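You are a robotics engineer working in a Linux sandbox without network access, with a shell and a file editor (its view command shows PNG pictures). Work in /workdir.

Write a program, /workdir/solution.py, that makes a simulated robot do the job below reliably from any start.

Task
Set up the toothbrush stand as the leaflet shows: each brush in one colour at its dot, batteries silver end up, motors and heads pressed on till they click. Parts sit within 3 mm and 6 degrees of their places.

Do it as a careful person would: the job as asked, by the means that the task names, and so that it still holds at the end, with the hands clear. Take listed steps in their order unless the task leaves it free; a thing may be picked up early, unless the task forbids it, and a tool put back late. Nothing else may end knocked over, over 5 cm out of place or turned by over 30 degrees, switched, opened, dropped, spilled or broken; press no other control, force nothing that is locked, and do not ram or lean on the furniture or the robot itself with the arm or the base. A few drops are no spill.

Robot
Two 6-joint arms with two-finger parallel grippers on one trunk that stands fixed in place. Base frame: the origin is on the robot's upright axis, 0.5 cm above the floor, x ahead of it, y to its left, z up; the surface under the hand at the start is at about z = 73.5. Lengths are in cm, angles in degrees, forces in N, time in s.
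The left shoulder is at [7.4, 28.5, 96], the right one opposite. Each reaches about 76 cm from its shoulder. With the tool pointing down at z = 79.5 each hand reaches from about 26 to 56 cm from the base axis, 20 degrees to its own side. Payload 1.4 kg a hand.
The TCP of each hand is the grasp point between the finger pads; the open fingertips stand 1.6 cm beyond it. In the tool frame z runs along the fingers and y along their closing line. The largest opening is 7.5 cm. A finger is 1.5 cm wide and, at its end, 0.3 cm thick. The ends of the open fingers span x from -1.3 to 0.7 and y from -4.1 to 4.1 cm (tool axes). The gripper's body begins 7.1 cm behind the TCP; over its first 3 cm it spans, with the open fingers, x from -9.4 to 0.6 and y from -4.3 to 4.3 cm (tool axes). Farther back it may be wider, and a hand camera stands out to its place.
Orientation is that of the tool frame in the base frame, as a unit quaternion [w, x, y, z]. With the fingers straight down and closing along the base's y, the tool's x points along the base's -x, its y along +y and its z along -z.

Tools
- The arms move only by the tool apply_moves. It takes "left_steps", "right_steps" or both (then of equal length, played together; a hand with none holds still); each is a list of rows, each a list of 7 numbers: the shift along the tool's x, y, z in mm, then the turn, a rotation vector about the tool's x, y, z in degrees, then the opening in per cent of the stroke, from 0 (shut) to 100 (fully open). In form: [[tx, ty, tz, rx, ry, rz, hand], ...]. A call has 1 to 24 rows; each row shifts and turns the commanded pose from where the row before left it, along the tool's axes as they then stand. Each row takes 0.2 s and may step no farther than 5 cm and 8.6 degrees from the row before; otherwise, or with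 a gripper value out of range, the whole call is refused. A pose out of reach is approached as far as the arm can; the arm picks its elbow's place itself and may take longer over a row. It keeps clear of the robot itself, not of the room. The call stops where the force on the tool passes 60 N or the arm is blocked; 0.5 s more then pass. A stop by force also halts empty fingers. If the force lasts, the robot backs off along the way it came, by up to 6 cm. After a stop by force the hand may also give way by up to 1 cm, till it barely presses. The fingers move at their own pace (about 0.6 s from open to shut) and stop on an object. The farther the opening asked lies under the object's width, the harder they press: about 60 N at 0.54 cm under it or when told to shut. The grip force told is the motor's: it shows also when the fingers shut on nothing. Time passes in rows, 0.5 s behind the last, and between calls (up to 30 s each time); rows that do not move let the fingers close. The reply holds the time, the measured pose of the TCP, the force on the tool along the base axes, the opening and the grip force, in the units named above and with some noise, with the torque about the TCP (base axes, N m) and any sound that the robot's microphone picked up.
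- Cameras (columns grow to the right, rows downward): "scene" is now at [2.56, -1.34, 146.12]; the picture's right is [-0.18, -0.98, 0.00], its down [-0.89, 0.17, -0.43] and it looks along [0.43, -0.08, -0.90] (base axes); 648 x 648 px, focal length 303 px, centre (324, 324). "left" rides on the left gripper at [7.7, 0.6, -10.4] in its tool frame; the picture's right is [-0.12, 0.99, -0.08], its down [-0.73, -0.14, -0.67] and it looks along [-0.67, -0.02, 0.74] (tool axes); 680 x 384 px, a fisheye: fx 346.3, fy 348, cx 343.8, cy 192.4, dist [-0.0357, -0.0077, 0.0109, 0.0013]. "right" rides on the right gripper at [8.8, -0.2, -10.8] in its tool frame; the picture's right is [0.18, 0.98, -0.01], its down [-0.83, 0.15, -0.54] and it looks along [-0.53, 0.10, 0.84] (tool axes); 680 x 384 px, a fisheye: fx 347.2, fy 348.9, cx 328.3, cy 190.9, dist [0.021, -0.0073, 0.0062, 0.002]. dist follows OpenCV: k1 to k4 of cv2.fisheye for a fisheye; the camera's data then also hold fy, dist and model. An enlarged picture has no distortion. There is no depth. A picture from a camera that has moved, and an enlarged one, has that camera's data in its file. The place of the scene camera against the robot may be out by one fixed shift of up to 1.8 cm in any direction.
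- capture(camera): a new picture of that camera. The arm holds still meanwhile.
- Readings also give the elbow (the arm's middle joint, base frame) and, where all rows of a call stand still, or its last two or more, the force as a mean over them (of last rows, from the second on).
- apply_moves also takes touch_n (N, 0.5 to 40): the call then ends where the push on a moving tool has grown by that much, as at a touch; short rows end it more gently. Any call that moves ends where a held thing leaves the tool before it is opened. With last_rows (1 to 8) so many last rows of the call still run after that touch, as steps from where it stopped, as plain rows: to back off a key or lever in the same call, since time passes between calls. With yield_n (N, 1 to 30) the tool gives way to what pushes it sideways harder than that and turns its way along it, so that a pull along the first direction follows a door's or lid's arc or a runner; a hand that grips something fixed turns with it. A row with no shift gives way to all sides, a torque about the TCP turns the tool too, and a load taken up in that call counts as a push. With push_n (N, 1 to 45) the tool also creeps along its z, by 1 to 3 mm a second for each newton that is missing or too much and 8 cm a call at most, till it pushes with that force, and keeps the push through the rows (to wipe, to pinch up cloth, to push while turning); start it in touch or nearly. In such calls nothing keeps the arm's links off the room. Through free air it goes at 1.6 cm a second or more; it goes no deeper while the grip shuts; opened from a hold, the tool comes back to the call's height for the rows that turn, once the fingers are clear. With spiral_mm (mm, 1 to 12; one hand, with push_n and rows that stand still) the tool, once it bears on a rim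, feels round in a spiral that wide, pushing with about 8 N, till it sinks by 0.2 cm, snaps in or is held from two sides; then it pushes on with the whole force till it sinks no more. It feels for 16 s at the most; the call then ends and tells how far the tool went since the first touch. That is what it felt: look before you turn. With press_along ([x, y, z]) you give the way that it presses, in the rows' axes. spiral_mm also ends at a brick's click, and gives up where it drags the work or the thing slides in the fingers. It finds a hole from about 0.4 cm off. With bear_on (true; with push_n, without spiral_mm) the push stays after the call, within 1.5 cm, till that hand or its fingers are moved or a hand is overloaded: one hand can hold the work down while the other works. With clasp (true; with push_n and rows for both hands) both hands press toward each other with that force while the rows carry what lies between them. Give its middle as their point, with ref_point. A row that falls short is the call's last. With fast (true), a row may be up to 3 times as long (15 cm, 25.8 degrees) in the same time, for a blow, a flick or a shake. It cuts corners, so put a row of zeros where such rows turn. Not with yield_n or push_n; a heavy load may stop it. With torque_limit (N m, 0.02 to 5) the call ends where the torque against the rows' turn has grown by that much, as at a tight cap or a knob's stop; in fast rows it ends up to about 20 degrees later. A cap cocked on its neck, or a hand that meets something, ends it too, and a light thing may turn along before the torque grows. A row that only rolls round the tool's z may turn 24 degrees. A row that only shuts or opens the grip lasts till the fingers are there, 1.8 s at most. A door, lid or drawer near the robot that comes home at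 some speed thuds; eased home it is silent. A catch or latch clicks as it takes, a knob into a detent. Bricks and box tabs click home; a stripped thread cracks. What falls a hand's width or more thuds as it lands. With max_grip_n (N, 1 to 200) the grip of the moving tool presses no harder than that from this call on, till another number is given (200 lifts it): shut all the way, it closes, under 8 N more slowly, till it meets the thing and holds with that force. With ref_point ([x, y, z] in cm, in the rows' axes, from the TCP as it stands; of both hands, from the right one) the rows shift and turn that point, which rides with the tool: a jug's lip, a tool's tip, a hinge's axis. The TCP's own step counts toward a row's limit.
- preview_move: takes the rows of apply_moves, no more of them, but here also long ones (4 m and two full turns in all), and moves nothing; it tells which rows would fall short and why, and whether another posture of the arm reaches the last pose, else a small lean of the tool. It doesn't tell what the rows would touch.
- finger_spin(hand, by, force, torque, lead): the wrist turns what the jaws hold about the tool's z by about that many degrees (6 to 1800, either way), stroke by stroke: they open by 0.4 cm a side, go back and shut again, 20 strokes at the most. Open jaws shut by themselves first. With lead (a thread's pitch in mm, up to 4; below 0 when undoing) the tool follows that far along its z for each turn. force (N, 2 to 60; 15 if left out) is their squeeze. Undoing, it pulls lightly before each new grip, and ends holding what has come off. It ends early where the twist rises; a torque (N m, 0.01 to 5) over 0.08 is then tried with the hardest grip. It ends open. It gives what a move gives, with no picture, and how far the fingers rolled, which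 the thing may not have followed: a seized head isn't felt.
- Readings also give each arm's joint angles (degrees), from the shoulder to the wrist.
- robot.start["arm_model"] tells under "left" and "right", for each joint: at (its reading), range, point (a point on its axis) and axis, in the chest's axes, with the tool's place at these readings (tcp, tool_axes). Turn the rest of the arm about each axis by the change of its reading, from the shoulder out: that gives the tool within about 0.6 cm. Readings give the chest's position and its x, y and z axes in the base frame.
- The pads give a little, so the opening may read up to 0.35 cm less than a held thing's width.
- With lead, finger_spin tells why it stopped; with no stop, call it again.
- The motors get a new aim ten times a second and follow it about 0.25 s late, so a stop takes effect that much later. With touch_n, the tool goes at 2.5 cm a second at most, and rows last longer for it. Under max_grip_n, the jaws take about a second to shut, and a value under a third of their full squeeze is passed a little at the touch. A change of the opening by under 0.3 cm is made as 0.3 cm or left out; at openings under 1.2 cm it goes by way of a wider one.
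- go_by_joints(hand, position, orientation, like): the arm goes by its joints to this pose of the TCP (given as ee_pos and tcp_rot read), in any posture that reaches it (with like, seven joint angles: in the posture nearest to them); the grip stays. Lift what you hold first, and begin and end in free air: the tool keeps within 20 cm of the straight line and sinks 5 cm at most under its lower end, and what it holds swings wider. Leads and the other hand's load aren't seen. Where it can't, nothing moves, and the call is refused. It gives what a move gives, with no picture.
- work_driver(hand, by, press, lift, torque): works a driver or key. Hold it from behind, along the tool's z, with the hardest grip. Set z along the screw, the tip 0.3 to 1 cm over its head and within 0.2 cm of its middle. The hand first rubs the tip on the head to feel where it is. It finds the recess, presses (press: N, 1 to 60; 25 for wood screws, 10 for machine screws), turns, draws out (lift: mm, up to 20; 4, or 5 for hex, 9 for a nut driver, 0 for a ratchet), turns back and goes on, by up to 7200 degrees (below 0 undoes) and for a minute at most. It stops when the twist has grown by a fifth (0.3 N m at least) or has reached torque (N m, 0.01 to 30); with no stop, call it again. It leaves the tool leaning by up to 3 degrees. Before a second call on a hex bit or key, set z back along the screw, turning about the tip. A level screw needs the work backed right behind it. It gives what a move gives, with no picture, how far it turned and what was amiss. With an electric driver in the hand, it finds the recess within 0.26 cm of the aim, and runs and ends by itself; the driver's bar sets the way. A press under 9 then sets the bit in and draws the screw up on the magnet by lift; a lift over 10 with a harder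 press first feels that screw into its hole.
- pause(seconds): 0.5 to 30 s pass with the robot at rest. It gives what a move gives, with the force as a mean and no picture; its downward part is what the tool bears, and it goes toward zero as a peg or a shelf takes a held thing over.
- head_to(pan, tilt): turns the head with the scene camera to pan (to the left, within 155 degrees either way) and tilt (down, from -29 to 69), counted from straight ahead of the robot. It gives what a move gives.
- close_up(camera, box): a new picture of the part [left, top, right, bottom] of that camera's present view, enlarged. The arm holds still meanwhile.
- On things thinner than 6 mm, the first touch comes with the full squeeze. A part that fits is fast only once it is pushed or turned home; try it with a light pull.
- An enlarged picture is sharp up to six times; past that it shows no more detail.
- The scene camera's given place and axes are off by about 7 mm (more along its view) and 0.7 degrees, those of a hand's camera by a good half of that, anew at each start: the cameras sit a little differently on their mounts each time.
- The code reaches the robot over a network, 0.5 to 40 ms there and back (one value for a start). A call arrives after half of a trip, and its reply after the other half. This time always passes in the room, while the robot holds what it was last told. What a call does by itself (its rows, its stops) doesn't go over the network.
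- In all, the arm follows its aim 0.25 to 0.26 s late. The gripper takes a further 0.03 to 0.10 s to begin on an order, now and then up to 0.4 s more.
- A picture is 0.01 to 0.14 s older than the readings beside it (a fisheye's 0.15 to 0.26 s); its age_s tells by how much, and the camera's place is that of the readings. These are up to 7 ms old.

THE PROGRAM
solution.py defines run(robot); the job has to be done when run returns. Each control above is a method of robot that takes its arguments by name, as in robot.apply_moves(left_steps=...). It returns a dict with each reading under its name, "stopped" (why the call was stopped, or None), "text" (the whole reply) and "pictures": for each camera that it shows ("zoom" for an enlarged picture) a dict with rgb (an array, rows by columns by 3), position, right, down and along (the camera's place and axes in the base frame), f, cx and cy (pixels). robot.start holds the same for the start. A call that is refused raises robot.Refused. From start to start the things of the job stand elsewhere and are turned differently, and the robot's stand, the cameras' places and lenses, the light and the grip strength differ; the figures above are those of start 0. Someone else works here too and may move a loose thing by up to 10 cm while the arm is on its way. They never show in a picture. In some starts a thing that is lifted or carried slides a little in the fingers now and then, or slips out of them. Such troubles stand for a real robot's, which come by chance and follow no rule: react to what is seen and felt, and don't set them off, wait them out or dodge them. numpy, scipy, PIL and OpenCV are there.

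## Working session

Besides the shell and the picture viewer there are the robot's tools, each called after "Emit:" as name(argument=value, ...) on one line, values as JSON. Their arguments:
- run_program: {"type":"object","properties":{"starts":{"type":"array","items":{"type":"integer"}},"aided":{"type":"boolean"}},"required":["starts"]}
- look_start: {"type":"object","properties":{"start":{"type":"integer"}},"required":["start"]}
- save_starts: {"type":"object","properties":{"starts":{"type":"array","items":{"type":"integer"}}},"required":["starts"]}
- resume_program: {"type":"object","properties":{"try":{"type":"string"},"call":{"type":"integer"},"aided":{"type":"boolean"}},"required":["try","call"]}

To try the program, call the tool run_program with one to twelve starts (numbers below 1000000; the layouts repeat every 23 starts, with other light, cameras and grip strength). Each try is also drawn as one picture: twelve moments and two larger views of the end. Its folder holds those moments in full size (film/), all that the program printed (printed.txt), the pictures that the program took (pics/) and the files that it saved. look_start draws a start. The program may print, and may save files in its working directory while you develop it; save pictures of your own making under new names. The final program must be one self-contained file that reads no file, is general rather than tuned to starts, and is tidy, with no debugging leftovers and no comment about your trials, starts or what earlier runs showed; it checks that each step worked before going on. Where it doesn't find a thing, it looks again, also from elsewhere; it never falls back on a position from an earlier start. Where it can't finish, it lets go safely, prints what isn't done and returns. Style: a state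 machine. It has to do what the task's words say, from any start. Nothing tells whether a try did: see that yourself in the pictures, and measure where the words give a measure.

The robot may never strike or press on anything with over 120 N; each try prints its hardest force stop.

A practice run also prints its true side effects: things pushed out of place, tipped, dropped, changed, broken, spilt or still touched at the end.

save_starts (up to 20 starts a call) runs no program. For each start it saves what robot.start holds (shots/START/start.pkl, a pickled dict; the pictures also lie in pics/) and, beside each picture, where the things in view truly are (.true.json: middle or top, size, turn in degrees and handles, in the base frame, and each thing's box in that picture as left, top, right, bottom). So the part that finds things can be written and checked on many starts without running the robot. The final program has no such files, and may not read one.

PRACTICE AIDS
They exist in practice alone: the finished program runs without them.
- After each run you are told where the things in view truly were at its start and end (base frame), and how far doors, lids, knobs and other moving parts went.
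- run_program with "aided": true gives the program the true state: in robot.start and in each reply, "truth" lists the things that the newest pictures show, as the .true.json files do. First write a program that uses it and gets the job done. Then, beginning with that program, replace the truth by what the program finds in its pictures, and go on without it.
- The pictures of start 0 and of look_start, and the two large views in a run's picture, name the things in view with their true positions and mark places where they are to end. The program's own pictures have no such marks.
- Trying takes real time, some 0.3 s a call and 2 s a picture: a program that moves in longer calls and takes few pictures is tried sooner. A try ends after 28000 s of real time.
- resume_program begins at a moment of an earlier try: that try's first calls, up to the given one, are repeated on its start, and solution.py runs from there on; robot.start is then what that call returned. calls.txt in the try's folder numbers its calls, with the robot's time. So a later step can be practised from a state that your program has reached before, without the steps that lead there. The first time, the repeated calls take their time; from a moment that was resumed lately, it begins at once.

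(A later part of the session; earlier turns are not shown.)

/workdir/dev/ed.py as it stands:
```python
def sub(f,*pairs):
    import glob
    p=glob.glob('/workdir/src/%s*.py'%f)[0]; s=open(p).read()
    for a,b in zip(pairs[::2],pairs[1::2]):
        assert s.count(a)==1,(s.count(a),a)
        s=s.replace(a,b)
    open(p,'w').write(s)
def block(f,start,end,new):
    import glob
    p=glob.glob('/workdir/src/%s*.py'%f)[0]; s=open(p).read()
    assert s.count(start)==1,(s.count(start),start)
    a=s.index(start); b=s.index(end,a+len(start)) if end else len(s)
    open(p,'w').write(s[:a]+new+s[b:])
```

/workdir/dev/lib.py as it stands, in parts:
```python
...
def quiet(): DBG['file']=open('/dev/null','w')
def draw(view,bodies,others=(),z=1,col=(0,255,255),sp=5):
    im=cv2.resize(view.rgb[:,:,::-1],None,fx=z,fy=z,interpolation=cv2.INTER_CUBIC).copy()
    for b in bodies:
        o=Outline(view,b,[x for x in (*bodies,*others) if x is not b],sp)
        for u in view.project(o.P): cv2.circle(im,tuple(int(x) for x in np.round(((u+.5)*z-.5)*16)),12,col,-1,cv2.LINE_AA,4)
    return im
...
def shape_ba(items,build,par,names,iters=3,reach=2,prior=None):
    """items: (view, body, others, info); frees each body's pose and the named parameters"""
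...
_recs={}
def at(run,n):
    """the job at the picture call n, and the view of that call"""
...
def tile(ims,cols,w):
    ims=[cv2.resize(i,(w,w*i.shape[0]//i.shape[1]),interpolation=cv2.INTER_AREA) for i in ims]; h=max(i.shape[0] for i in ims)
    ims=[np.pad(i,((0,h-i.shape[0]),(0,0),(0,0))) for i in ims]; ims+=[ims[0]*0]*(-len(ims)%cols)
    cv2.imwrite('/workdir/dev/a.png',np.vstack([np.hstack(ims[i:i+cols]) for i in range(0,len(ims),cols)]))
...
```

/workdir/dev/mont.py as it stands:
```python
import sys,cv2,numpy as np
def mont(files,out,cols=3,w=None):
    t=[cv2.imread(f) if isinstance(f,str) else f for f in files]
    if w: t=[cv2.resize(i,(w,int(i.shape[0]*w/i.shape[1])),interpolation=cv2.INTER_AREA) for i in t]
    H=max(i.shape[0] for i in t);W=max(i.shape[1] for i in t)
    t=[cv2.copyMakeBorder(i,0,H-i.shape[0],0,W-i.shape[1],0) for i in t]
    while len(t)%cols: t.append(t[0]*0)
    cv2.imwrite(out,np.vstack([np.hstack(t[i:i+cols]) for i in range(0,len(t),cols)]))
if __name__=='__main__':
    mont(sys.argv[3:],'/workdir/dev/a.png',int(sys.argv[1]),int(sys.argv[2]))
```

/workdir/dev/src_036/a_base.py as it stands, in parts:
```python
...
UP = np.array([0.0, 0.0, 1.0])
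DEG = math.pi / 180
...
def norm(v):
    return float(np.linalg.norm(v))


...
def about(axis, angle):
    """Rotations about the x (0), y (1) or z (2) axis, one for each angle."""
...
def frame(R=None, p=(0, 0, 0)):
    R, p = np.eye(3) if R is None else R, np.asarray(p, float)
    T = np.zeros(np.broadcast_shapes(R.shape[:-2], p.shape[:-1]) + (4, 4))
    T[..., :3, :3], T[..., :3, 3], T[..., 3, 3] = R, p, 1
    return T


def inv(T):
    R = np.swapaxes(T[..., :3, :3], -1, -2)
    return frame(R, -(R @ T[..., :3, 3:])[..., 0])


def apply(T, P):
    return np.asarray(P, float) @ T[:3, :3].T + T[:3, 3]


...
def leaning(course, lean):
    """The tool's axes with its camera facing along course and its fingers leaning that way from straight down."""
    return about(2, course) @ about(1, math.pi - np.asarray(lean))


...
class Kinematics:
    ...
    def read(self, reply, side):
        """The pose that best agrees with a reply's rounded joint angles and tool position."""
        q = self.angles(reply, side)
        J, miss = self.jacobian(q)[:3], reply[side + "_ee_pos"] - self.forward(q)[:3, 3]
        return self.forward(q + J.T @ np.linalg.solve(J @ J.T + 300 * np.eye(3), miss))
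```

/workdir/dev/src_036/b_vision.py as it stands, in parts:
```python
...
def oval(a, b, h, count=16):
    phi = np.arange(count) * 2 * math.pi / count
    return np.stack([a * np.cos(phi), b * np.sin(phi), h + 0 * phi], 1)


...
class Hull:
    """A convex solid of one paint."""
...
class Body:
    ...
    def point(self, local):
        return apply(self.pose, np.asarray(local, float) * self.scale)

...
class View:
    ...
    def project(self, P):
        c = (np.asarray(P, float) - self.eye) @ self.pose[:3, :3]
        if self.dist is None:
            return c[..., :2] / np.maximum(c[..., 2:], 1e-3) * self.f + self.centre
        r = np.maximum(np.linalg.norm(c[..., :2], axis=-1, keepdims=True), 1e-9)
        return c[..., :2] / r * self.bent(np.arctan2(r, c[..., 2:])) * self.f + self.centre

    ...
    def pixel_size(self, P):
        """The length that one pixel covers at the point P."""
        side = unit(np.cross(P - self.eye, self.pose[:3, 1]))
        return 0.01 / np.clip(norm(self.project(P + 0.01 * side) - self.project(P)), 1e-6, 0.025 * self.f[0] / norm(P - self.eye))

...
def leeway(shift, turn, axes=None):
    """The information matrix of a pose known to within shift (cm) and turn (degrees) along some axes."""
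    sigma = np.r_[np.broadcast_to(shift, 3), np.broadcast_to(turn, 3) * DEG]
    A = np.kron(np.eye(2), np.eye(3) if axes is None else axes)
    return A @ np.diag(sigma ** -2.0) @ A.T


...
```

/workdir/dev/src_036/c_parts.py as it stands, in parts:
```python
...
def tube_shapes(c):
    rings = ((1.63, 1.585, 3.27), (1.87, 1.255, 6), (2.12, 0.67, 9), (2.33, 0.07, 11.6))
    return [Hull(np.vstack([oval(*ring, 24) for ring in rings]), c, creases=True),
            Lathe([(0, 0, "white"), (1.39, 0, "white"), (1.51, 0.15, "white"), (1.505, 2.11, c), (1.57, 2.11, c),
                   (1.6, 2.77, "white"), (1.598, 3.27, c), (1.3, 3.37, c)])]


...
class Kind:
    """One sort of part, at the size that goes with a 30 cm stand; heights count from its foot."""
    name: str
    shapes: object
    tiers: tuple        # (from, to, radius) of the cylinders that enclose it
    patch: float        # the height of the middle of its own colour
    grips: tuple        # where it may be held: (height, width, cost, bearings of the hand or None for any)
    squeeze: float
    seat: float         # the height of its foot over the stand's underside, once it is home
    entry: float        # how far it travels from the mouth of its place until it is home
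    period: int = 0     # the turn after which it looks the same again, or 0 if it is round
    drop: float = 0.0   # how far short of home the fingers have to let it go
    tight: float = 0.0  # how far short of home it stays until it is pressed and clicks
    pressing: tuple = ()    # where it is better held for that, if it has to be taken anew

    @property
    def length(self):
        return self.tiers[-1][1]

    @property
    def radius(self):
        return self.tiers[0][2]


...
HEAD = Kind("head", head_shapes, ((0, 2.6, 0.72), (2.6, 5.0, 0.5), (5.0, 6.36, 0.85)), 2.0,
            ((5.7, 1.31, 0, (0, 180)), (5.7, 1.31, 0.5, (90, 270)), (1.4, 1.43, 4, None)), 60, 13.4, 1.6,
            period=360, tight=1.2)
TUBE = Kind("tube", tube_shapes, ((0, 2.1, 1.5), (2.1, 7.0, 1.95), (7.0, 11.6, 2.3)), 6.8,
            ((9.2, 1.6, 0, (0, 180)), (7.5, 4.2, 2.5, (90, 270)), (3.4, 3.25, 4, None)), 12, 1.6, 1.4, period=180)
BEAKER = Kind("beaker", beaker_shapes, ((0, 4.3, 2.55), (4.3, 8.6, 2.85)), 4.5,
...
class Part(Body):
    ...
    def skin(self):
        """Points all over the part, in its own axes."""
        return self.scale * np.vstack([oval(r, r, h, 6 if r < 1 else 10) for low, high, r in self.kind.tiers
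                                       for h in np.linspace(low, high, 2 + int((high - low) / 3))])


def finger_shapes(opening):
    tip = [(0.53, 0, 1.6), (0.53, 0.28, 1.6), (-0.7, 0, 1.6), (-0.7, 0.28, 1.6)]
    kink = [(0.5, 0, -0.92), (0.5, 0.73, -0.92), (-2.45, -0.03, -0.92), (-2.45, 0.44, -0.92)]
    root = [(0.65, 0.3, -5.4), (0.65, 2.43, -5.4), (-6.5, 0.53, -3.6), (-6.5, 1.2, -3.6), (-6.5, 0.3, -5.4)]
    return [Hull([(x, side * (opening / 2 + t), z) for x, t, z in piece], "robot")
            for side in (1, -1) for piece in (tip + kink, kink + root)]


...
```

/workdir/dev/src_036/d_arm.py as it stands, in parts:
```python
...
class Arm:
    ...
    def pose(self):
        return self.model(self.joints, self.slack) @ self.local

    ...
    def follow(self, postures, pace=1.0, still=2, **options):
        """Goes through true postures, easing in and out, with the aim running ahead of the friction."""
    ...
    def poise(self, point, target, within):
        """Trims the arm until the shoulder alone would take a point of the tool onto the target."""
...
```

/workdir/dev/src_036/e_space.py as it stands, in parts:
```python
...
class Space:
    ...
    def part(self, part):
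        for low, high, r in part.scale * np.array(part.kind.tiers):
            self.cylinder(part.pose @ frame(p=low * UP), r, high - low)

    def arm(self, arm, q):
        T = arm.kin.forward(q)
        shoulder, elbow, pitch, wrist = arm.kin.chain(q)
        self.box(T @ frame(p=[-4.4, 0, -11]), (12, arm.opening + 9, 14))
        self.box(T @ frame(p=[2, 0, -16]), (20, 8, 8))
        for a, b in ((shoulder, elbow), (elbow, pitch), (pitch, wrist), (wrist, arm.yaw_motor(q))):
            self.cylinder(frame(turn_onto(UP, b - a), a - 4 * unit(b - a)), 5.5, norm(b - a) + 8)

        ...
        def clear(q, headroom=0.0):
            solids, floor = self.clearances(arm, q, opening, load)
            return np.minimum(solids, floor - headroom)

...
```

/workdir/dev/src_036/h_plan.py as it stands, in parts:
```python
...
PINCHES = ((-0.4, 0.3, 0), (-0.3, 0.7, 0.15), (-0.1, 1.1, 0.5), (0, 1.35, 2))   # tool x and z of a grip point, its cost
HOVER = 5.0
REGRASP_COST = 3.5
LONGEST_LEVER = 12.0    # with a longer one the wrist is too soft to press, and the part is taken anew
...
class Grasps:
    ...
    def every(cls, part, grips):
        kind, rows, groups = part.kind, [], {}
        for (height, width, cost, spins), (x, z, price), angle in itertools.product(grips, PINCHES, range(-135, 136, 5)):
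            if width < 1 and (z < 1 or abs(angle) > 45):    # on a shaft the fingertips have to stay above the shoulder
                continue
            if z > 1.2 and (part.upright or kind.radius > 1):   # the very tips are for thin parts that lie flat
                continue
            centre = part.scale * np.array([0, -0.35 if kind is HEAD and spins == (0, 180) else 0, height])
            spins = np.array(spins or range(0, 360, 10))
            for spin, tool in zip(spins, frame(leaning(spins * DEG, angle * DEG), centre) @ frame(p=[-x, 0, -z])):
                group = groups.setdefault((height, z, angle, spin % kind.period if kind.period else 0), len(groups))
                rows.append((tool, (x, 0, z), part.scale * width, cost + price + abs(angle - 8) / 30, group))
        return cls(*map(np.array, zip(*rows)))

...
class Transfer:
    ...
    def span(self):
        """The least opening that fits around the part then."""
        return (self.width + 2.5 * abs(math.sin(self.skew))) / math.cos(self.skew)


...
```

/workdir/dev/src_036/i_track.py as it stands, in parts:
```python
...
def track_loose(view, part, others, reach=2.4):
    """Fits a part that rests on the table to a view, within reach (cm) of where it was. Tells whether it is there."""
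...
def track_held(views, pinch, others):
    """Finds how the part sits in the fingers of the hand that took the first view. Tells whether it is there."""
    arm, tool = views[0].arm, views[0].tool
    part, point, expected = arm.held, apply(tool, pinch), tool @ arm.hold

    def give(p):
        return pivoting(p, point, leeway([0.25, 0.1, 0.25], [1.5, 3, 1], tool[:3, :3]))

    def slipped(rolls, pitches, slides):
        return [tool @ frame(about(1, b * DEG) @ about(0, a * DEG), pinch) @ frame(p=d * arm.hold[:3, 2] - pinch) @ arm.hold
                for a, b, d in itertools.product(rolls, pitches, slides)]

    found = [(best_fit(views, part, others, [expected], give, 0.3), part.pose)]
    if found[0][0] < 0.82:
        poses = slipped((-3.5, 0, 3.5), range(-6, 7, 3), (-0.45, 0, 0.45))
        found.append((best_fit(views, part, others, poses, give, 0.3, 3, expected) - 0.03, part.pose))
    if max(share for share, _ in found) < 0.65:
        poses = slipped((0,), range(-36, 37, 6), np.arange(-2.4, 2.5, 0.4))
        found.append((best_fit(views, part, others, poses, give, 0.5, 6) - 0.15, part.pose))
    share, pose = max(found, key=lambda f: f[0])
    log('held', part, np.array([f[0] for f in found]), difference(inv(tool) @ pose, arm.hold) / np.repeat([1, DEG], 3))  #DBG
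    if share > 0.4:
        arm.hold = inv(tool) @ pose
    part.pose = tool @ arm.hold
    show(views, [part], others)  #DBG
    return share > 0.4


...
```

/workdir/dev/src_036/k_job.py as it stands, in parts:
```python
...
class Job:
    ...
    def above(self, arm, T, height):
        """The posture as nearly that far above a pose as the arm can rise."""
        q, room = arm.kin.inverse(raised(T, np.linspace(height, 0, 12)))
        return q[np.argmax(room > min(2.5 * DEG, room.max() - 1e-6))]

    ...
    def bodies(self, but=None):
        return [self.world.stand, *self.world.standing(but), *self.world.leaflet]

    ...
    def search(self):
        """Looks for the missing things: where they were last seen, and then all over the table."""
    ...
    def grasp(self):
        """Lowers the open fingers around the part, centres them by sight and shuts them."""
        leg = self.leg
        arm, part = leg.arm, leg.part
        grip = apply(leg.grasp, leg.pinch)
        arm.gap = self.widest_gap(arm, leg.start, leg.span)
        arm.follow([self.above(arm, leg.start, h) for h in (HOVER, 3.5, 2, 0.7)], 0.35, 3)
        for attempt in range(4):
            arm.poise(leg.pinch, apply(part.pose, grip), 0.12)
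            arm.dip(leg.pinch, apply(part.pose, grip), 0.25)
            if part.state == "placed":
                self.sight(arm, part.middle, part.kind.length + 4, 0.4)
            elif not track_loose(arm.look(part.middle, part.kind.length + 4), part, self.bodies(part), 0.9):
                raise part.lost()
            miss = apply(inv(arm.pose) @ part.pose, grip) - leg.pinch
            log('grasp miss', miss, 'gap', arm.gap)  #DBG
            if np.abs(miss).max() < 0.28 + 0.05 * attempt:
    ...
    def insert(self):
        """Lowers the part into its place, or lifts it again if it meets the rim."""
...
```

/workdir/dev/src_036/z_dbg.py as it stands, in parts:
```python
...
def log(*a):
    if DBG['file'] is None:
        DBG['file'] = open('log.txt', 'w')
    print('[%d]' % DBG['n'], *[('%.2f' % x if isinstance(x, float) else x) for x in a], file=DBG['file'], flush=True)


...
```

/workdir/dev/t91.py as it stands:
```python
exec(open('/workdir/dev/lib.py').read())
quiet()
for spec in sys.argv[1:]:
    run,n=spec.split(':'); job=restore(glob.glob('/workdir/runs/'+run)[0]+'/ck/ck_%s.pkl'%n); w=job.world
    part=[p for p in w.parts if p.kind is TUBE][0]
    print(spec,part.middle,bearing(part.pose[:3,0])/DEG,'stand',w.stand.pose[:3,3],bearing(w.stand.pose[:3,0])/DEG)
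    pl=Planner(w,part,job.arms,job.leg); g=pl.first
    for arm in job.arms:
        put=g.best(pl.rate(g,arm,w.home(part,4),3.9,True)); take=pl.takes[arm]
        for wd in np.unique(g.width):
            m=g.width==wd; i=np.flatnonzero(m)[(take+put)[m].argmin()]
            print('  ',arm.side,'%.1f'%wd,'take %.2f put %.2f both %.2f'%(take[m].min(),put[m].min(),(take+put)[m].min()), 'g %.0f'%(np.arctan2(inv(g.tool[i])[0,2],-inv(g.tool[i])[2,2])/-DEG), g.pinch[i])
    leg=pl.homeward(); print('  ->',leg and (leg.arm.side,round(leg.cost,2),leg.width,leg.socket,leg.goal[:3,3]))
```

```bash
cd /workdir && grep -n "def resting" -A12 src/*.py | cut -c1-190; grep -n "def slid" -A10 src/*.py | cut -c1-190; grep -n "def hides" -A10 src/*.py | cut -c1-190; cat > dev/t93.py <<'E'
exec(open('/workdir/dev/lib.py').read())
ims=[]
for n in (831,835):
    job,v=at('036_start1007',n); p=job.leg.part
    if n==835: ims.append(draw(v,[p],sp=9))
    track_loose(v,p,job.bodies(p),2.4 if n==831 else .9); print(p.middle); ims.append(draw(v,[p],sp=9))
H=ims[0].shape[0]
tile([ims[0][:int(.4*H),int(.3*H):int(.7*H)]]+[i[int(.33*H):int(.73*H),int(.33*H):int(.73*H)] for i in ims[1:]],3,520)
E
python3 dev/t93.py
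```

```text
src/g_find.py:73:def resting(part, sideways, upward=0.1):
src/g_find.py-74-    """The leeway of a part that rests on a level top."""
src/g_find.py-75-    return leeway([sideways, sideways, upward], [0.3, 0.3, 15]) if part.upright else leeway([sideways, sideways, upward], [2, 2, 10])
src/g_find.py-76-
src/g_find.py-77-
src/g_find.py-78-@dataclass(eq=False)
src/g_find.py-79-class Glimpse:
src/g_find.py-80-    """One reading of a patch of colour in a view."""
src/g_find.py-81-    merit: float
src/g_find.py-82-    part: Part
src/g_find.py-83-    view: View
src/g_find.py-84-    blob: tuple
src/g_find.py-85-
src/g_find.py:33:def slid(part, eye, ray, level=60):
src/g_find.py-34-    """The part's pose with its middle brought onto a line of sight; a rise counts level times as much as a level shift."""
src/g_find.py-35-    steep = ray * [1, 1, level]
src/g_find.py-36-    return shifted(part.pose, eye + ray * ((part.middle - eye) @ steep) / (ray @ steep) - part.middle)
src/g_find.py-37-
src/g_find.py-38-
src/g_find.py-39-class Patch:
src/g_find.py-40-    """The pixels of one colour around a line of sight, as seen square on."""
src/g_find.py-41-    HALF = 40
src/g_find.py-42-
src/g_find.py-43-    def __init__(self, view, colour, point, width):
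src/e_space.py:105:    def hides(self, point, eyes):
src/e_space.py-106-        """Whether something stands between a point and each of some eyes."""
src/e_space.py-107-        line = (point + np.linspace(0.2, 0.85, 6)[:, None, None] * (eyes - point)).reshape(-1, 3)
src/e_space.py-108-        return self.distances(line, np.full(len(line), 0.3)).reshape(6, -1).min(0) < 0
src/e_space.py-109-
src/e_space.py-110-    def clearance(self, arm, q, opening, load=None):
src/e_space.py-111-        return np.minimum(*self.clearances(arm, q, opening, load))
src/e_space.py-112-
src/e_space.py-113-    def route(self, arm, goal):
src/e_space.py-114-        """Postures that take the arm and its load to the goal: straight up, across, and straight down."""
src/e_space.py-115-        load = apply(arm.hold, arm.held.skin()) if arm.held else None
[0] loose tube 0.35 0.90 [-0.32  0.18  0.15  0.01 -0.14  0.17]
[22.4  -7.78 79.71]
[0] loose tube 0.26 0.97 [-0.87  0.57  0.17  0.25 -0.16  0.7 ]
[21.52 -7.23 79.88]
```

View /workdir/dev/a.png

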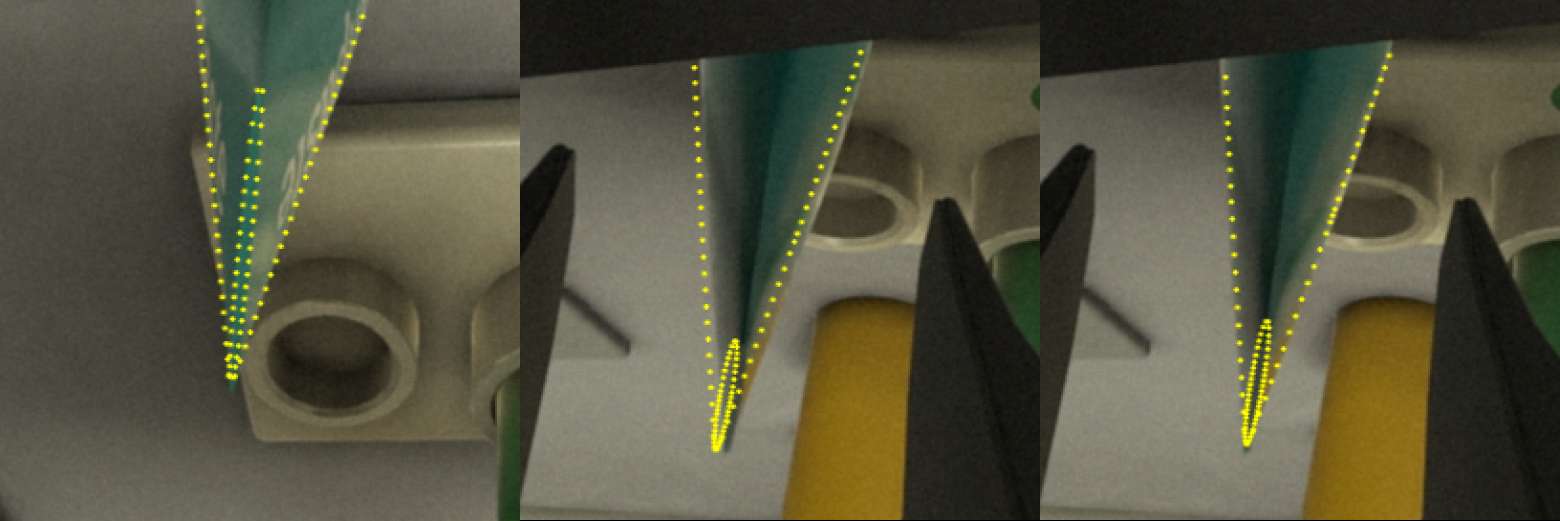

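```bash
cd /workdir && sed -n 80,148p src/i_track.py | cut -c1-170; grep -n "class Hull" -A48 src/b_vision.py | cut -c1-170; grep -h "placed tube" runs/036*/log.txt | head -5
```

```text
        return pivoting(p, point, leeway([0.25, 0.1, 0.25], [1.5, 3, 1], tool[:3, :3]))

    def slipped(rolls, pitches, slides):
        return [tool @ frame(about(1, b * DEG) @ about(0, a * DEG), pinch) @ frame(p=d * arm.hold[:3, 2] - pinch) @ arm.hold
                for a, b, d in itertools.product(rolls, pitches, slides)]

    found = [(best_fit(views, part, others, [expected], give, 0.3), part.pose)]
    if found[0][0] < 0.82:
        poses = slipped((-3.5, 0, 3.5), range(-6, 7, 3), (-0.45, 0, 0.45))
        found.append((best_fit(views, part, others, poses, give, 0.3, 3, expected) - 0.03, part.pose))
    if max(share for share, _ in found) < 0.65:
        poses = slipped((0,), range(-36, 37, 6), np.arange(-2.4, 2.5, 0.4))
        found.append((best_fit(views, part, others, poses, give, 0.5, 6) - 0.15, part.pose))
    share, pose = max(found, key=lambda f: f[0])
    log('held', part, np.array([f[0] for f in found]), difference(inv(tool) @ pose, arm.hold) / np.repeat([1, DEG], 3))  #DBG
    if share > 0.4:
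        arm.hold = inv(tool) @ pose
    part.pose = tool @ arm.hold
    show(views, [part], others)  #DBG
    return share > 0.4


def track_placed(views, part, home, others):
    """Finds a part at its place, where it may stand high, turned or askew. Returns its share of edges."""
    kind, lifts = part.kind, np.arange(0, part.kind.entry + 0.3, 0.3)
    poses = [shifted(home, h * UP) for h in lifts]
    poses += [home @ frame(about(2, a * DEG)) for a in range(-kind.period // 2, kind.period // 2, 15)]
    play = leeway([0.08, 0.08, 0.3], [2, 2, 8] if kind.tight else [0.8, 0.8, 8])
    found = [(best_fit(views, part, others, [home], lambda p: play, 0.3), part.pose)]
    if found[0][0] < 0.9:
        found.append((best_fit(views, part, others, poses, lambda p: play, 0.3, 3) - 0.04, part.pose))
    if max(share for share, _ in found) < 0.6:
        poses = [nudged(home, np.r_[h * UP, a * DEG * heading(b * DEG)])
                 for h in lifts[1::2] for a in (7, 14, 21, 28) for b in range(0, 360, 24)]
        found.append((best_fit(views, part, others, poses, lambda p: leeway(0.4, [5, 5, 15]), 0.6, 6) - 0.12, part.pose))
    share, part.pose = max(found, key=lambda f: f[0])
    log('check', part, np.array([f[0] for f in found]), difference(part.pose, home) / np.repeat([1, DEG], 3), part.clicked)  #DBG
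    show(views, [part], others)  #DBG
    return share


def track_stand(view, stand, mounted, others, reach):
    """Sets the pose of a hand's view by the stand and the parts on it, searching wider than reach (cm) if need be.
    Returns their share of edges, or 0 if it didn't work."""
    given, bodies, pixel = view.pose, [stand, *mounted], view.pixel_size(view.focus)
    found = [(0.4, given)]
    tries = [(reach, 0, 0), (reach + 1.2, 0, 0.04), (reach + 2.2, 0, 0.08)] + [(2.4, 1, 0.12), (2.4, -1, 0.12)] * (reach >= 1)
    for reach, sockets, doubt in tries:
        view.pose, pixels = shifted(given, sockets * stand.pitch), reach / pixel
        fit = Fit().loosen(view, leeway(0.4 * reach, 1.0 * reach)).watch([view], bodies, others)
        if reach > 0.4:
            aim_view(view, bodies, others, pixels, math.ceil(pixels / 10))
        good, count = sum(fit.solve(narrowing(view, view.focus, min(reach, 0.45))).support.values())
        log('stand', view.arm.side, good, count, difference(view.pose, given) / np.repeat([1, DEG], 3), 'wide' * bool(doubt))  #DBG
        found.append((good / max(count, 100) - doubt, view.pose))
        if found[-1][0] > (0.68 if len(tries) > 3 else 0.6) or count < 40:
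            break
    share, view.pose = max(found, key=lambda f: f[0])
    return 0 if view.pose is given else share


def track_base(view, base, others):
    """Shifts a view so that it shows one part on the stand just where it is; the parts have some play there."""
    given = view.pose
    fit = Fit().loosen(view, leeway(0.1, 0.002)).watch([view], [base], [b for b in others if b is not base])
    good, count = fit.solve(narrowing(view, view.focus, 0.2, 3)).support[id(base)]
    log('base', view.eye - given[:3, 3], good, count)  #DBG
    if good < max(70, 0.6 * count):
        view.pose, view.error = given, 0.2
103:class Hull:
104-    """A convex solid of one paint."""
105-
106-    def __init__(self, points, paint, creases=False):
107-        self.pts = np.array(points, float)
108-        hull = ConvexHull(self.pts)
109-        self.planes, self.paint = hull.equations, PAINT_ID[paint]
110-        pairs = [(f, g, *np.delete(hull.simplices[f], k)) for f in range(len(self.planes))
111-                 for k, g in enumerate(hull.neighbors[f]) if f < g]
112-        self.pairs = np.array(pairs)
113-        bend = (self.planes[self.pairs[:, 0], :3] * self.planes[self.pairs[:, 1], :3]).sum(1)
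114-        self.sharp = (bend < 0.6) & creases
115-        self.middle = (self.pts.min(0) + self.pts.max(0)) / 2
116-        self.reach = np.linalg.norm(self.pts - self.middle, axis=1).max()
117-        self.lumps = [(self.pts, self.paint)]
118-
119-    def edges(self, eye, step):
120-        front = self.planes[:, :3] @ eye + self.planes[:, 3] > 0
121-        fa, fb = front[self.pairs[:, 0]], front[self.pairs[:, 1]]
122-        points, tangents = [np.zeros((0, 3))], [np.zeros((0, 3))]
123-        for i, j in self.pairs[(fa != fb) | (fa & self.sharp), 2:]:
124-            run = self.pts[j] - self.pts[i]
125-            count = round(norm(run) / step + 0.2)
126-            points.append(self.pts[i] + (np.arange(count)[:, None] + 0.5) / max(count, 1) * run)
127-            tangents.append(np.tile(unit(run), (count, 1)))
128-        return np.vstack(points), np.vstack(tangents)
129-
130-    def cast(self, eye, rays):
131-        slope = rays @ self.planes[:, :3].T
132-        slope = np.where(np.abs(slope) < 1e-12, 1e-12, slope)
133-        t = -(self.planes[:, :3] @ eye + self.planes[:, 3]) / slope
134-        enter = np.where(slope < 0, t, -np.inf)
135-        which = enter.argmax(1)
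136-        near, far = enter.max(1), np.where(slope > 0, t, np.inf).min(1)
137-        return (np.where((near < far) & (near > 0), near, np.inf), np.full(len(rays), self.paint),
138-                self.planes[which, :3])
139-
140-
141-class Body:
142-    """Shapes at a pose, at some scale."""
143-
144-    def __init__(self, shapes, pose, scale=1.0):
145-        self.shapes, self.pose, self.scale = shapes, pose, scale
146-
147-    def point(self, local):
148-        return apply(self.pose, np.asarray(local, float) * self.scale)
149-
150-    def local(self, P):
151-        return apply(inv(self.pose), P) / self.scale
```

```bash
cd /workdir && cat > dev/t94.py <<'E'
exec(open('/workdir/dev/lib.py').read())
quiet()
items=[]
for run in sorted(glob.glob('/workdir/runs/03[346]_*')):
    if not os.path.exists(run+'/ck'): continue
    txt=open(run+'/log.txt').read()
    for n,o,s in re.findall(r'\[(\d+)\] loose tube (\S+) (\S+)',txt)[:4]:
        if float(s)<.8: continue
        try: job,v=at(run,int(n))
        except Exception as e: continue
        p=job.leg.part
        if p.kind is not TUBE or not p.upright: continue
        if track_loose(v,p,job.bodies(p),.9): items.append((v,p,job.bodies(p),leeway([1,1,.5],[.7,.7,5])))
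    _recs.clear()
print(len(items))
ims=[]
for v,p,o,_ in items[::4][:12]:
    im=draw(v,[p],o,sp=10); u=v.project(p.point(8*UP)).astype(int); h=int(5/v.pixel_size(p.point(8*UP)))
    im=np.pad(im,((h,h),(h,h),(0,0))); ims.append(im[u[1]:u[1]+2*h,u[0]:u[0]+2*h])
tile([i for i in ims if i.shape[0]==i.shape[1]>0],4,390)
def build(P):
    rings=((P['a0'],P['b0'],3.27),(P['a1'],P['b1'],6),(P['a2'],P['b2'],9),(P['a3'],P['b3'],P['top']))
    return [Hull(np.vstack([oval(*r,24) for r in rings]),'teal',creases=True),tube_shapes('teal')[1]]
par=dict(a0=1.63,b0=1.585,a1=1.87,b1=1.255,a2=2.12,b2=.67,a3=2.33,b3=.07,top=11.6)
for reach in (5,4,3): shape_ba(items,build,par,list(par),3,reach)
E
timeout 560 python3 dev/t94.py
```

```text
62Traceback (most recent call last):
  File "/workdir/dev/t94.py", line 25, in <module>
    for reach in (5,4,3): shape_ba(items,build,par,list(par),3,reach)
                          ~~~~~~~~^^^^^^^^^^^^^^^^^^^^^^^^^^^^^^^^^^^
  File "<string>", line 68, in shape_ba
ValueError: need at least one array to concatenate
```

View /workdir/dev/a.png

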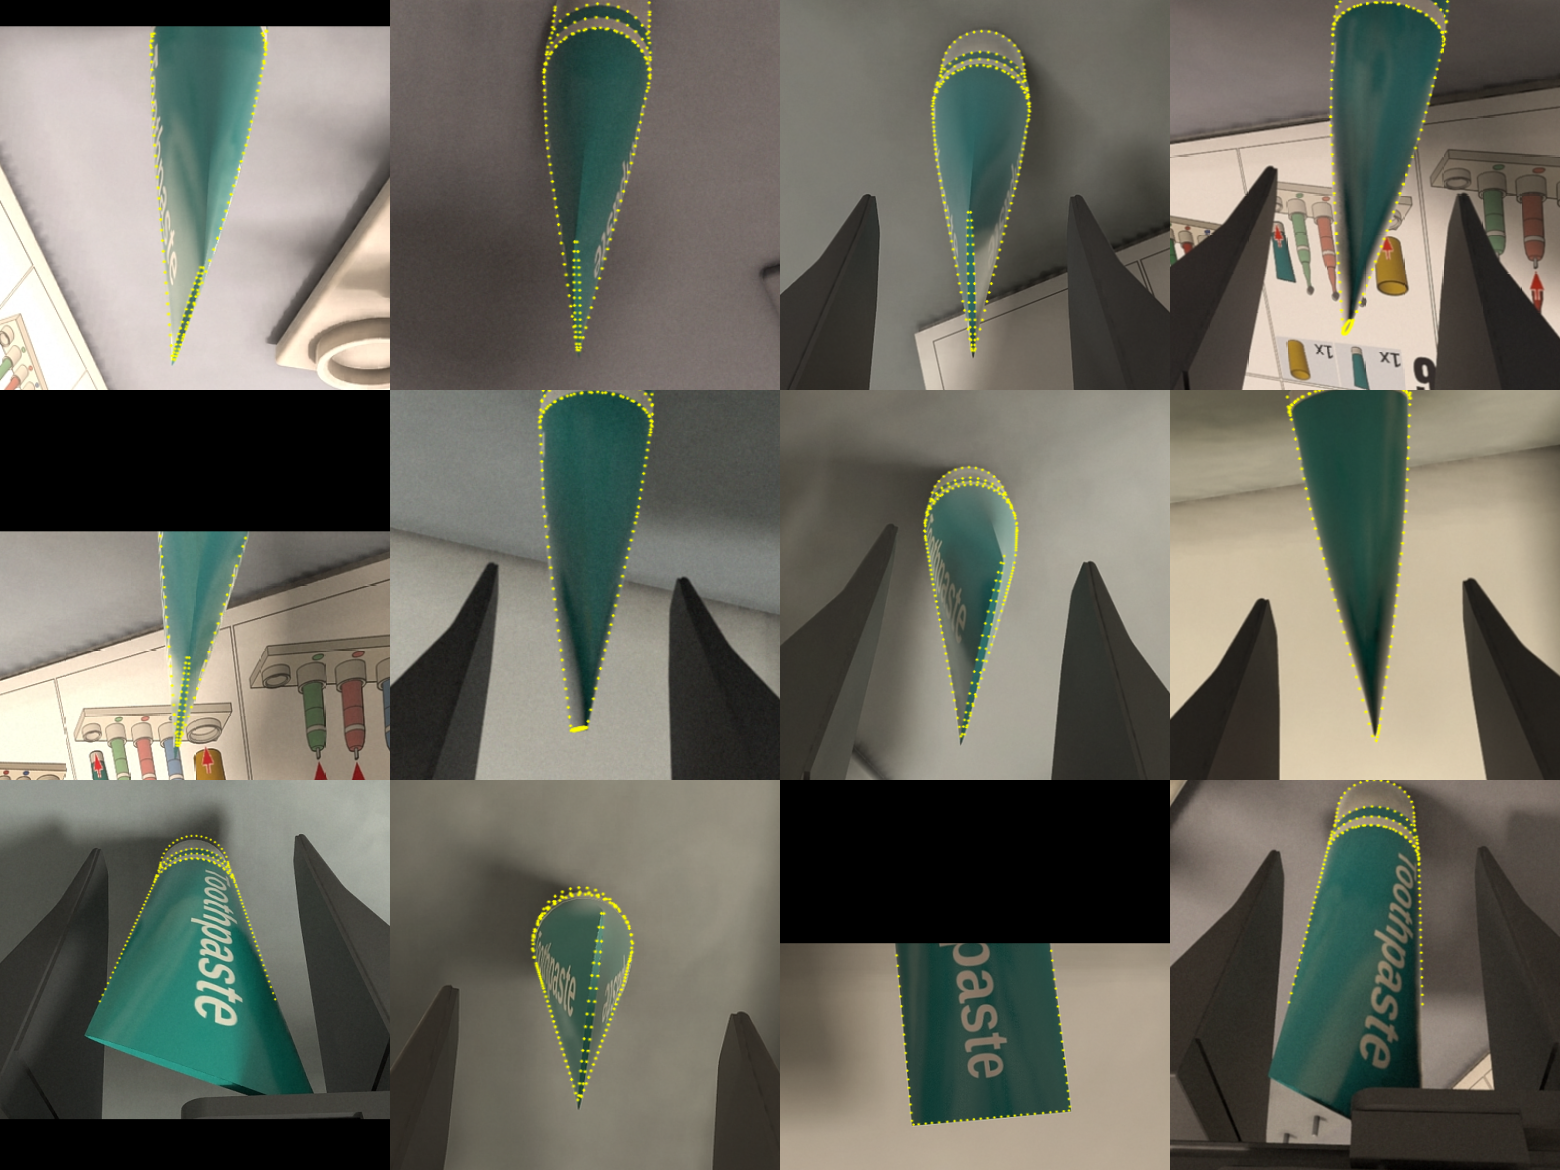

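```bash
cd /workdir && python3 - <<'E'
s=open('dev/t94.py').read()
s=s.replace("""    return [Hull(np.vstack([oval(*r,24) for r in rings]),'teal',creases=True),tube_shapes('teal')[1]]""",
"""    pts=np.vstack([oval(*r,24) for r in rings])
    global BASE
    if BASE is None or np.abs(BASE.pts-pts).max()>2e-5: BASE=Hull(pts,'teal',creases=True)
    h=copy.copy(BASE); h.pts=pts
    return [h,tube_shapes('teal')[1]]
BASE=None""")
open('dev/t94.py','w').write(s)
E
timeout 560 python3 dev/t94.py
```

```text
62
62 med res 0.40 a0=1.638(0.002) b0=1.579(0.001) a1=1.853(0.005) b1=1.259(0.002) a2=1.760(0.227) b2=0.682(0.002) a3=2.285(0.004) b3=0.082(0.001) top=11.645(0.005)
62 med res 0.38 a0=1.640(0.002) b0=1.578(0.001) a1=1.850(0.004) b1=1.257(0.002) a2=1.353(0.256) b2=0.688(0.002) a3=2.272(0.005) b3=0.082(0.001) top=11.653(0.005)
62 med res 0.36 a0=1.640(0.002) b0=1.577(0.001) a1=1.845(0.005) b1=1.255(0.002) a2=1.379(0.286) b2=0.690(0.003) a3=2.258(0.005) b3=0.083(0.001) top=11.650(0.006)
```

```bash
cd /workdir && cat > dev/p24.py <<'E'
import sys; sys.path.insert(0,'/workdir/dev')
from ed import *
sub('c_', "rings = ((1.63, 1.585, 3.27), (1.87, 1.255, 6), (2.12, 0.67, 9), (2.33, 0.07, 11.6))",
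          "rings = ((1.64, 1.58, 3.27), (1.86, 1.257, 6), (2.09, 0.688, 9), (2.28, 0.083, 11.65))")
E
python3 dev/p24.py; cat > dev/t93.py <<'E'
exec(open('/workdir/dev/lib.py').read())
bf=best_fit
def best_fit(views,part,others,poses,*a,**k):
    if len(poses)==3:
        for p in poses: s=bf(views,part,others,[p],*a,**k); print('   ',p[:3,3],'->',part.pose[:3,3],round(s,2))
    return bf(views,part,others,poses,*a,**k)
for n in (831,835):
    job,v=at('036_start1007',n); p=job.leg.part
    track_loose(v,p,job.bodies(p),2.4 if n==831 else .9); print(p.middle)
E
python3 dev/t93.py; grep -h -B1 "grasp miss" runs/03[0-6]*/log.txt | grep loose | python3 -c "
import sys,re,numpy as np
from collections import defaultdict
D=defaultdict(list)
for l in sys.stdin:
    m=re.search(r'loose (?:\w+ )?([a-z]+) (\S+) (\S+) \[(.*)\]',l); v=np.array(m[4].split(),float); D[m[1]].append(np.linalg.norm(v[:2]))
for k,v in D.items(): print(k,len(v),np.percentile(v,[50,90,97,100]).round(2))
"
```

```text
    [22.74 -7.96 73.91] -> [22.52 -7.83 73.97] 0.92
    [22.45 -7.86 73.9 ] -> [22.44 -7.79 74.02] 0.9
    [22.74 -7.96 73.91] -> [22.52 -7.83 73.97] 0.92
[0] loose tube 0.35 0.90 [-0.32  0.18  0.15  0.01 -0.14  0.17]
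[22.4  -7.78 79.71]
    [22.42 -7.78 74.06] -> [22.49 -7.71 74.06] 0.76
    [21.71 -7.32 73.93] -> [21.55 -7.21 74.23] 0.97
    [22.06 -7.48 74.05] -> [21.81 -7.32 74.21] 0.96
[0] loose tube 0.26 0.97 [-0.87  0.57  0.17  0.25 -0.16  0.7 ]
[21.52 -7.23 79.88]
handle 109 [0.13 0.29 0.35 0.43]
battery 116 [0.15 0.32 0.43 0.62]
motor 242 [0.11 0.26 0.36 0.62]
head 128 [0.16 0.33 0.51 0.64]
tube 78 [0.17 0.53 1.05 1.68]
beaker 43 [0.14 0.3  0.63 0.79]
```

```bash
cd /workdir && sed -i "s/p=job.leg.part$/p=job.leg.part; p.shapes=tube_shapes('teal')/" dev/t93.py && python3 dev/t93.py; grep -h "closed" runs/03[0-6]*/log.txt | awk '$4>1.45 && $4<1.7 && $5<40{printf "%s/%s ",$3,$4}'
```

```text
    [22.74 -7.96 73.91] -> [22.59 -7.88 73.94] 0.93
    [22.18 -7.66 73.9 ] -> [22.48 -7.83 74.02] 0.95
    [24.04 -8.44 73.92] -> [23.79 -8.34 73.88] 0.53
[0] loose tube 0.37 0.94 [-0.25  0.12  0.15 -0.11  0.01  0.42]
[22.49 -7.83 79.71]
    [22.42 -7.78 74.06] -> [22.47 -7.62 73.9 ] 0.81
    [21.65 -7.3  73.93] -> [21.66 -7.4  74.13] 0.96
    [25.54 -8.37 74.15] -> [25.64 -8.38 74.29] 0.2
[0] loose tube 0.25 0.96 [-0.76  0.38  0.07 -0.37  0.11  0.85]
[21.66 -7.37 79.78]
1.30/1.58 1.36/1.58 1.32/1.58 1.26/1.51 1.31/1.56 1.31/1.56 1.22/1.47 1.12/1.47 1.12/1.48 1.10/1.48 1.38/1.59 0.86/1.50 0.90/1.52 1.30/1.52 1.46/1.48 1.33/1.48 1.05/1.48 1.24/1.52 1.22/1.57 1.22/1.51 1.20/1.53 1.00/1.53 1.01/1.53 1.09/1.53 1.22/1.56 1.33/1.53 1.24/1.53 1.37/1.56 1.30/1.56 1.16/1.48 1.16/1.48 1.02/1.54 1.28/1.51 0.80/1.56 1.22/1.56 1.33/1.58 
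```

```bash
cd /workdir && cat > dev/p25.py <<'E'
import sys; sys.path.insert(0,'/workdir/dev')
from ed import *
sub('c_', """    pressing: tuple = ()    # where it is better held for that, if it has to be taken anew
""", """    pressing: tuple = ()    # where it is better held for that, if it has to be taken anew
    flare: float = 0.0  # how much wider than at a grip it may be further up
""",
"""            ((9.2, 1.6, 0, (0, 180)), (7.5, 4.2, 2.5, (90, 270)), (3.4, 3.25, 4, None)), 12, 1.6, 1.4, period=180)""",
"""            ((9.2, 1.45, 0, (0, 180)), (7.5, 4.2, 2.5, (90, 270)), (3.4, 3.25, 4, None)), 12, 1.6, 1.4,
            period=180, flare=0.4)""")
sub('h_', """            centre = part.scale * np.array([0, -0.35 if kind is HEAD and spins == (0, 180) else 0, height])
            spins = np.array(spins or range(0, 360, 10))
            for spin, tool in zip(spins, frame(leaning(spins * DEG, angle * DEG), centre) @ frame(p=[-x, 0, -z])):
""", """            if part.upright and kind.length - height > HOVER:
                continue
            centre = part.scale * np.array([0, -0.35 if kind is HEAD and spins == (0, 180) else 0, height])
            spins = np.array(spins or range(0, 360, 10))
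            tools = frame(leaning(spins * DEG, angle * DEG), centre) @ frame(p=[-x, 0, -z])
            if (apply(inv(tools[0]), skin)[:, ::2] < PALM).all(1).any():
                continue
            for spin, tool in zip(spins, tools):
""",
"        kind, rows, groups = part.kind, [], {}\n", "        kind, skin, rows, groups = part.kind, part.skin(), [], {}\n",
"HOVER = 5.0\n", "PALM = (1.5, -5.2)      # the tool x and z below which a part would meet the gripper's body\nHOVER = 5.0\n",
"        return (self.width + 2.5 * abs", "        return (self.width + self.part.kind.flare + 2.5 * abs")
sub('i_', """    def slipped(rolls, pitches, slides):
        return [tool @ frame(about(1, b * DEG) @ about(0, a * DEG), pinch) @ frame(p=d * arm.hold[:3, 2] - pinch) @ arm.hold
                for a, b, d in itertools.product(rolls, pitches, slides)]
""", """    def slipped(rolls, pitches, slides, asides=(0,)):
        return [tool @ frame(about(1, b * DEG) @ about(0, a * DEG), pinch) @ frame(p=np.dot(slide, ways) - pinch) @ arm.hold
                for a, b, *slide in itertools.product(rolls, pitches, slides, asides)]
""",
"""    part, point, expected = arm.held, apply(tool, pinch), tool @ arm.hold
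""", """    part, point, expected = arm.held, apply(tool, pinch), tool @ arm.hold
    ways = arm.hold[:3, 2], np.cross(arm.hold[:3, 2], [0, 1, 0])
""",
"""        poses = slipped((0,), range(-36, 37, 6), np.arange(-2.4, 2.5, 0.4))
""", """        poses = slipped((0,), range(-36, 37, 6), np.arange(-2.4, 2.5, 0.4))
        poses += slipped((0,), (-4, 0, 4), (-0.4, 0, 0.4), (-1.1, -0.55, 0.55, 1.1))
""")
sub('k_', """        arm.follow([self.above(arm, leg.start, h) for h in (HOVER, 3.5, 2, 0.7)], 0.35, 3)
        for attempt in range(4):
""", """        depth = apply(part.pose, part.skin())[:, 2].max() - apply(leg.start, FINGERTIPS)[2]
        if arm.gap < leg.span + 2.8 and depth > 4:      # the tips pass its top with little to spare, so they are poised first
            arm.follow([self.above(arm, leg.start, depth + 0.6)], 0.35, 3)
            arm.poise(leg.pinch, np.r_[apply(part.pose, grip)[:2], apply(arm.pose, leg.pinch)[2]], 0.15)
        arm.follow([self.above(arm, leg.start, h) for h in (HOVER, 3.5, 2, 0.7)], 0.35, 3)
        for attempt in range(4):
""")
sub('c_', "def finger_shapes(opening):", "FINGERTIPS = np.array([0, 0, 1.6])\n\n\ndef finger_shapes(opening):")
E
python3 dev/p25.py && grep -n "def raised" -A10 src/e_space.py | cut -c1-160; python3 dev/t91.py 036_start1001:845 036_start1003:882 036_start1007:826 036_start1007:850 031_start322:975 | grep -E '^0|->'; dev/lg.sh 036_start1004 '== INSPECT' 120 'creep|tight route|poise|dipped|base' | cut -c1-110 | grep -vE 'creep|poise|dipped|base' | head -90
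```

```text
10:def raised(T, height):
11-    """The tool's pose that much higher. Close to the robot's shelf it also swerves forward, to pass it;
12-    at first only along the fingers' faces."""
13-    x, y, z = np.moveaxis(T[..., :3, 3:], -2, 0)
14-    height, need = np.asarray(height)[..., None], np.maximum(24.5 - x, 0) * (np.abs(y) < 46) * (z < 90)
15-    along = unit(np.cross(T[..., :3, 1], UP))
16-    early, late = np.clip(0.7 * height, 0, np.minimum(need, 1.4)), np.clip(height - 2.0, 0, np.maximum(need - 1, 0))
17-    return shifted(T, height * UP + early * along * along[..., :1] ** 3 + late * heading(0))
18-
19-
20-class Walls:
036_start1001:845 [55.9  44.13 79.16] -177.6290913202709 stand [35.54 21.01 73.33] -66.99506332058374
  -> ('left', np.float64(7.38), np.float64(1.4112692881891273), None, array([30.  ,  4.  , 73.33]))
036_start1003:882 [50.88 17.48 80.27] -7.363584191319031 stand [40.1  16.19 74.68] -95.94430137550387
  -> ('right', np.float64(7.74), np.float64(4.039048134684404), 4, array([39.09,  4.55, 76.22]))
036_start1007:826 [22.74 -7.96 79.56] 155.01006772691744 stand [35.07  1.23 73.91] -101.09568999367889
  -> ('right', np.float64(6.37), np.float64(1.4124125465847284), 4, array([ 33.  , -10.42,  75.47]))
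036_start1007:850 [22.5  -7.89 79.61] 157.5230422548215 stand [35.07  1.23 73.91] -101.09568999367889
  -> ('right', np.float64(6.95), np.float64(4.091125997004041), 4, array([ 33.  , -10.42,  75.47]))
031_start322:975 [ 17.09 -40.8   79.58] 68.45830322265184 stand [33.65 -5.64 73.52] -108.44900007083125
  -> None
[961] == INSPECT beaker t=1336
[966] stand right 801 1162 [-.32 -.12 -.31 .04 -.74 -.16] 
[966] watch 1 1.00 .99 24.00
[969] stand left 833 1100 [.48 -.31 .09 .24 -.13 -.49] 
[969] watch 2 1.00 .99 32.00
[970] stand right 1041 1233 [.06 .26 .22 -.09 .63 -.43] 
[971] stand left 1220 1417 [-.24 .26 -.12 -.28 -.33 .25] 
[971] check blue head [.93] [-.01 .01 .04 -.04 .13 1.59] True
[972] stand right 1094 1359 [.04 -.25 -.05 .08 -.15 .51] 
[973] stand left 1072 1224 [.02 -.06 -.04 -.02 .03 .02] 
[973] check red head [.91] [-.01 -.01 -.04 -.08 .1 1.09] True
[974] stand right 984 1282 [-.13 -.07 -.2 -.08 -.66 .04] 
[975] stand left 863 1019 [-.02 .17 -.14 -.25 -.3 -.06] 
[975] check green head [.83 .81] [-.02 -0. -.01 .12 .18 12.48] True
[976] stand right 1112 1403 [.03 .02 0. .08 .05 -.05] 
[977] stand left 1233 1694 [.1 -.21 .17 .26 .37 -.03] 
[977] check tube [.9] [-.06 -.01 -.03 .5 .34 2.62] False
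[978] stand right 413 454 [.32 .04 .12 .04 .58 .13] 
[979] stand left 1081 1165 [-.03 0. -.02 -.02 -.02 .04] 
[979] check beaker [.8 .76] [.05 -.04 -.19 -.27 -.38 .07] False
[979] == CHOOSE beaker t=1349
[979] leg green head right cost 1.27 g 20.00 .30 skew .00 2 [44.05 -5.69 85.5]
[979] == APPROACH green head t=1349
[984] stand right 580 748 [-.23 .13 -.13 .29 -.13 -.51] 
[985] stand right 764 883 [.02 .07 .02 -.17 .01 .04] 
[985] check green head [.92] [-0. -0. .07 .3 .25 -.09] True
[985] == CHOOSE green head t=1363
[985] == INSPECT green head t=1363
[990] stand left 646 808 [-.44 .19 .03 -.03 -.68 .27] 
[990] watch 1 1.00 .98 24.00
[993] stand right 705 970 [-.11 -.22 .02 -.19 .19 -.25] 
[993] watch 2 1.00 .99 24.00
[994] stand left 1080 1492 [.09 -.01 .11 -.05 .24 -.05] 
[995] stand right 947 1183 [-0. -.03 -.06 -.17 -.23 .11] 
[995] check blue head [.79 .79] [-.01 .02 .11 -.13 -.3 -11.81] True
[996] stand left 1284 1425 [.24 .16 -.06 -.07 .01 -.59] 
[997] stand right 1080 1370 [-.05 -.01 .03 .1 .15 -.13] 
[997] check red head [.93] [-.01 .01 -0. -.22 0. .08] True
[998] stand left 1222 1353 [-.14 -.14 -.12 -.16 -.26 .44] 
[999] stand right 941 1163 [.1 .04 -.06 -.06 -.18 .07] 
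[999] check green head [.97] [-.01 -.01 .01 -.4 .09 .04] True
[1000] stand left 690 887 [.2 .03 -.07 -.07 0. -.36] 
[1001] stand right 764 860 [.02 -0. 0. .03 .08 .01] 
[1001] check tube [.88 .84] [.01 -.05 .01 -.02 -.06 1.18] False
[1002] stand left 1049 1336 [-.02 -.06 .15 .14 .24 .18] 
[1003] stand right 960 1237 [.01 .11 .01 -.01 .11 -.08] 
[1003] check beaker [.71 .67] [.04 -.11 -.08 -.41 -1.13 .02] False
[1003] == CHOOSE green head t=1378
[1003] leg blue head left cost 1.51 g 20.00 .30 skew .00 0 [45.86 4.78 85.62]
[1003] == APPROACH blue head t=1378
[1008] stand left 920 1189 [.25 -.27 .13 .12 .64 .46] 
[1009] stand left 878 1006 [-.06 .07 .02 -.1 -.08 0.] 
[1009] check blue head [.9] [-.01 .02 .04 -.12 -.04 1.32] True
[1009] == CHOOSE blue head t=1393
[1009] == INSPECT blue head t=1393
[1014] stand right 757 1084 [-.22 -.14 .05 .32 -.23 .34] 
[1014] watch 1 1.00 .98 24.00
[1017] stand left 1034 1254 [.09 .03 -.27 -.1 -.12 -.22] 
[1017] watch 2 1.00 .99 24.00
[1018] stand right 899 1430 [.02 -.08 -.19 -.2 -.41 .39] 
[1019] stand left 1538 1770 [.02 .03 -.01 -.02 -.13 .01] 
[1019] check blue head [.98] [-.02 0. .07 -.49 -.25 1.68] True
[1020] stand right 1126 1402 [0. .09 .22 .13 .66 -.3] 
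[1021] stand left 1464 1654 [.07 -.06 -.08 -.06 .02 -.02] 
[1021] check red head [.95] [-.01 -.01 -.02 -.05 .13 .14] True
[1022] stand right 1039 1313 [.02 -.05 -.13 -.08 -.47 .09] 
[1023] stand left 1055 1182 [-.11 -.05 -.01 -.02 -.06 .29] 
[1023] check green head [.89 .86] [-.01 -.01 -.01 -.31 .19 5.74] True
[1024] stand right 930 1107 [.05 .05 -.03 .02 0. -.07] 
[1025] stand left 864 1094 [.17 -.1 .02 .06 .18 -.21] 
[1025] check tube [.98] [-.03 -.02 -0. .26 -.01 3.61] False
[1026] stand right 706 877 [-.05 .49 .47 -.48 1.2 -.97] 
[1027] stand left 633 677 [.02 .11 .1 .2 0. -.22] 
[1027] check beaker [.83 .79] [.07 -.06 -.26 -.1 -.08 -.19] False
[1027] == FINISH blue head t=1408
```

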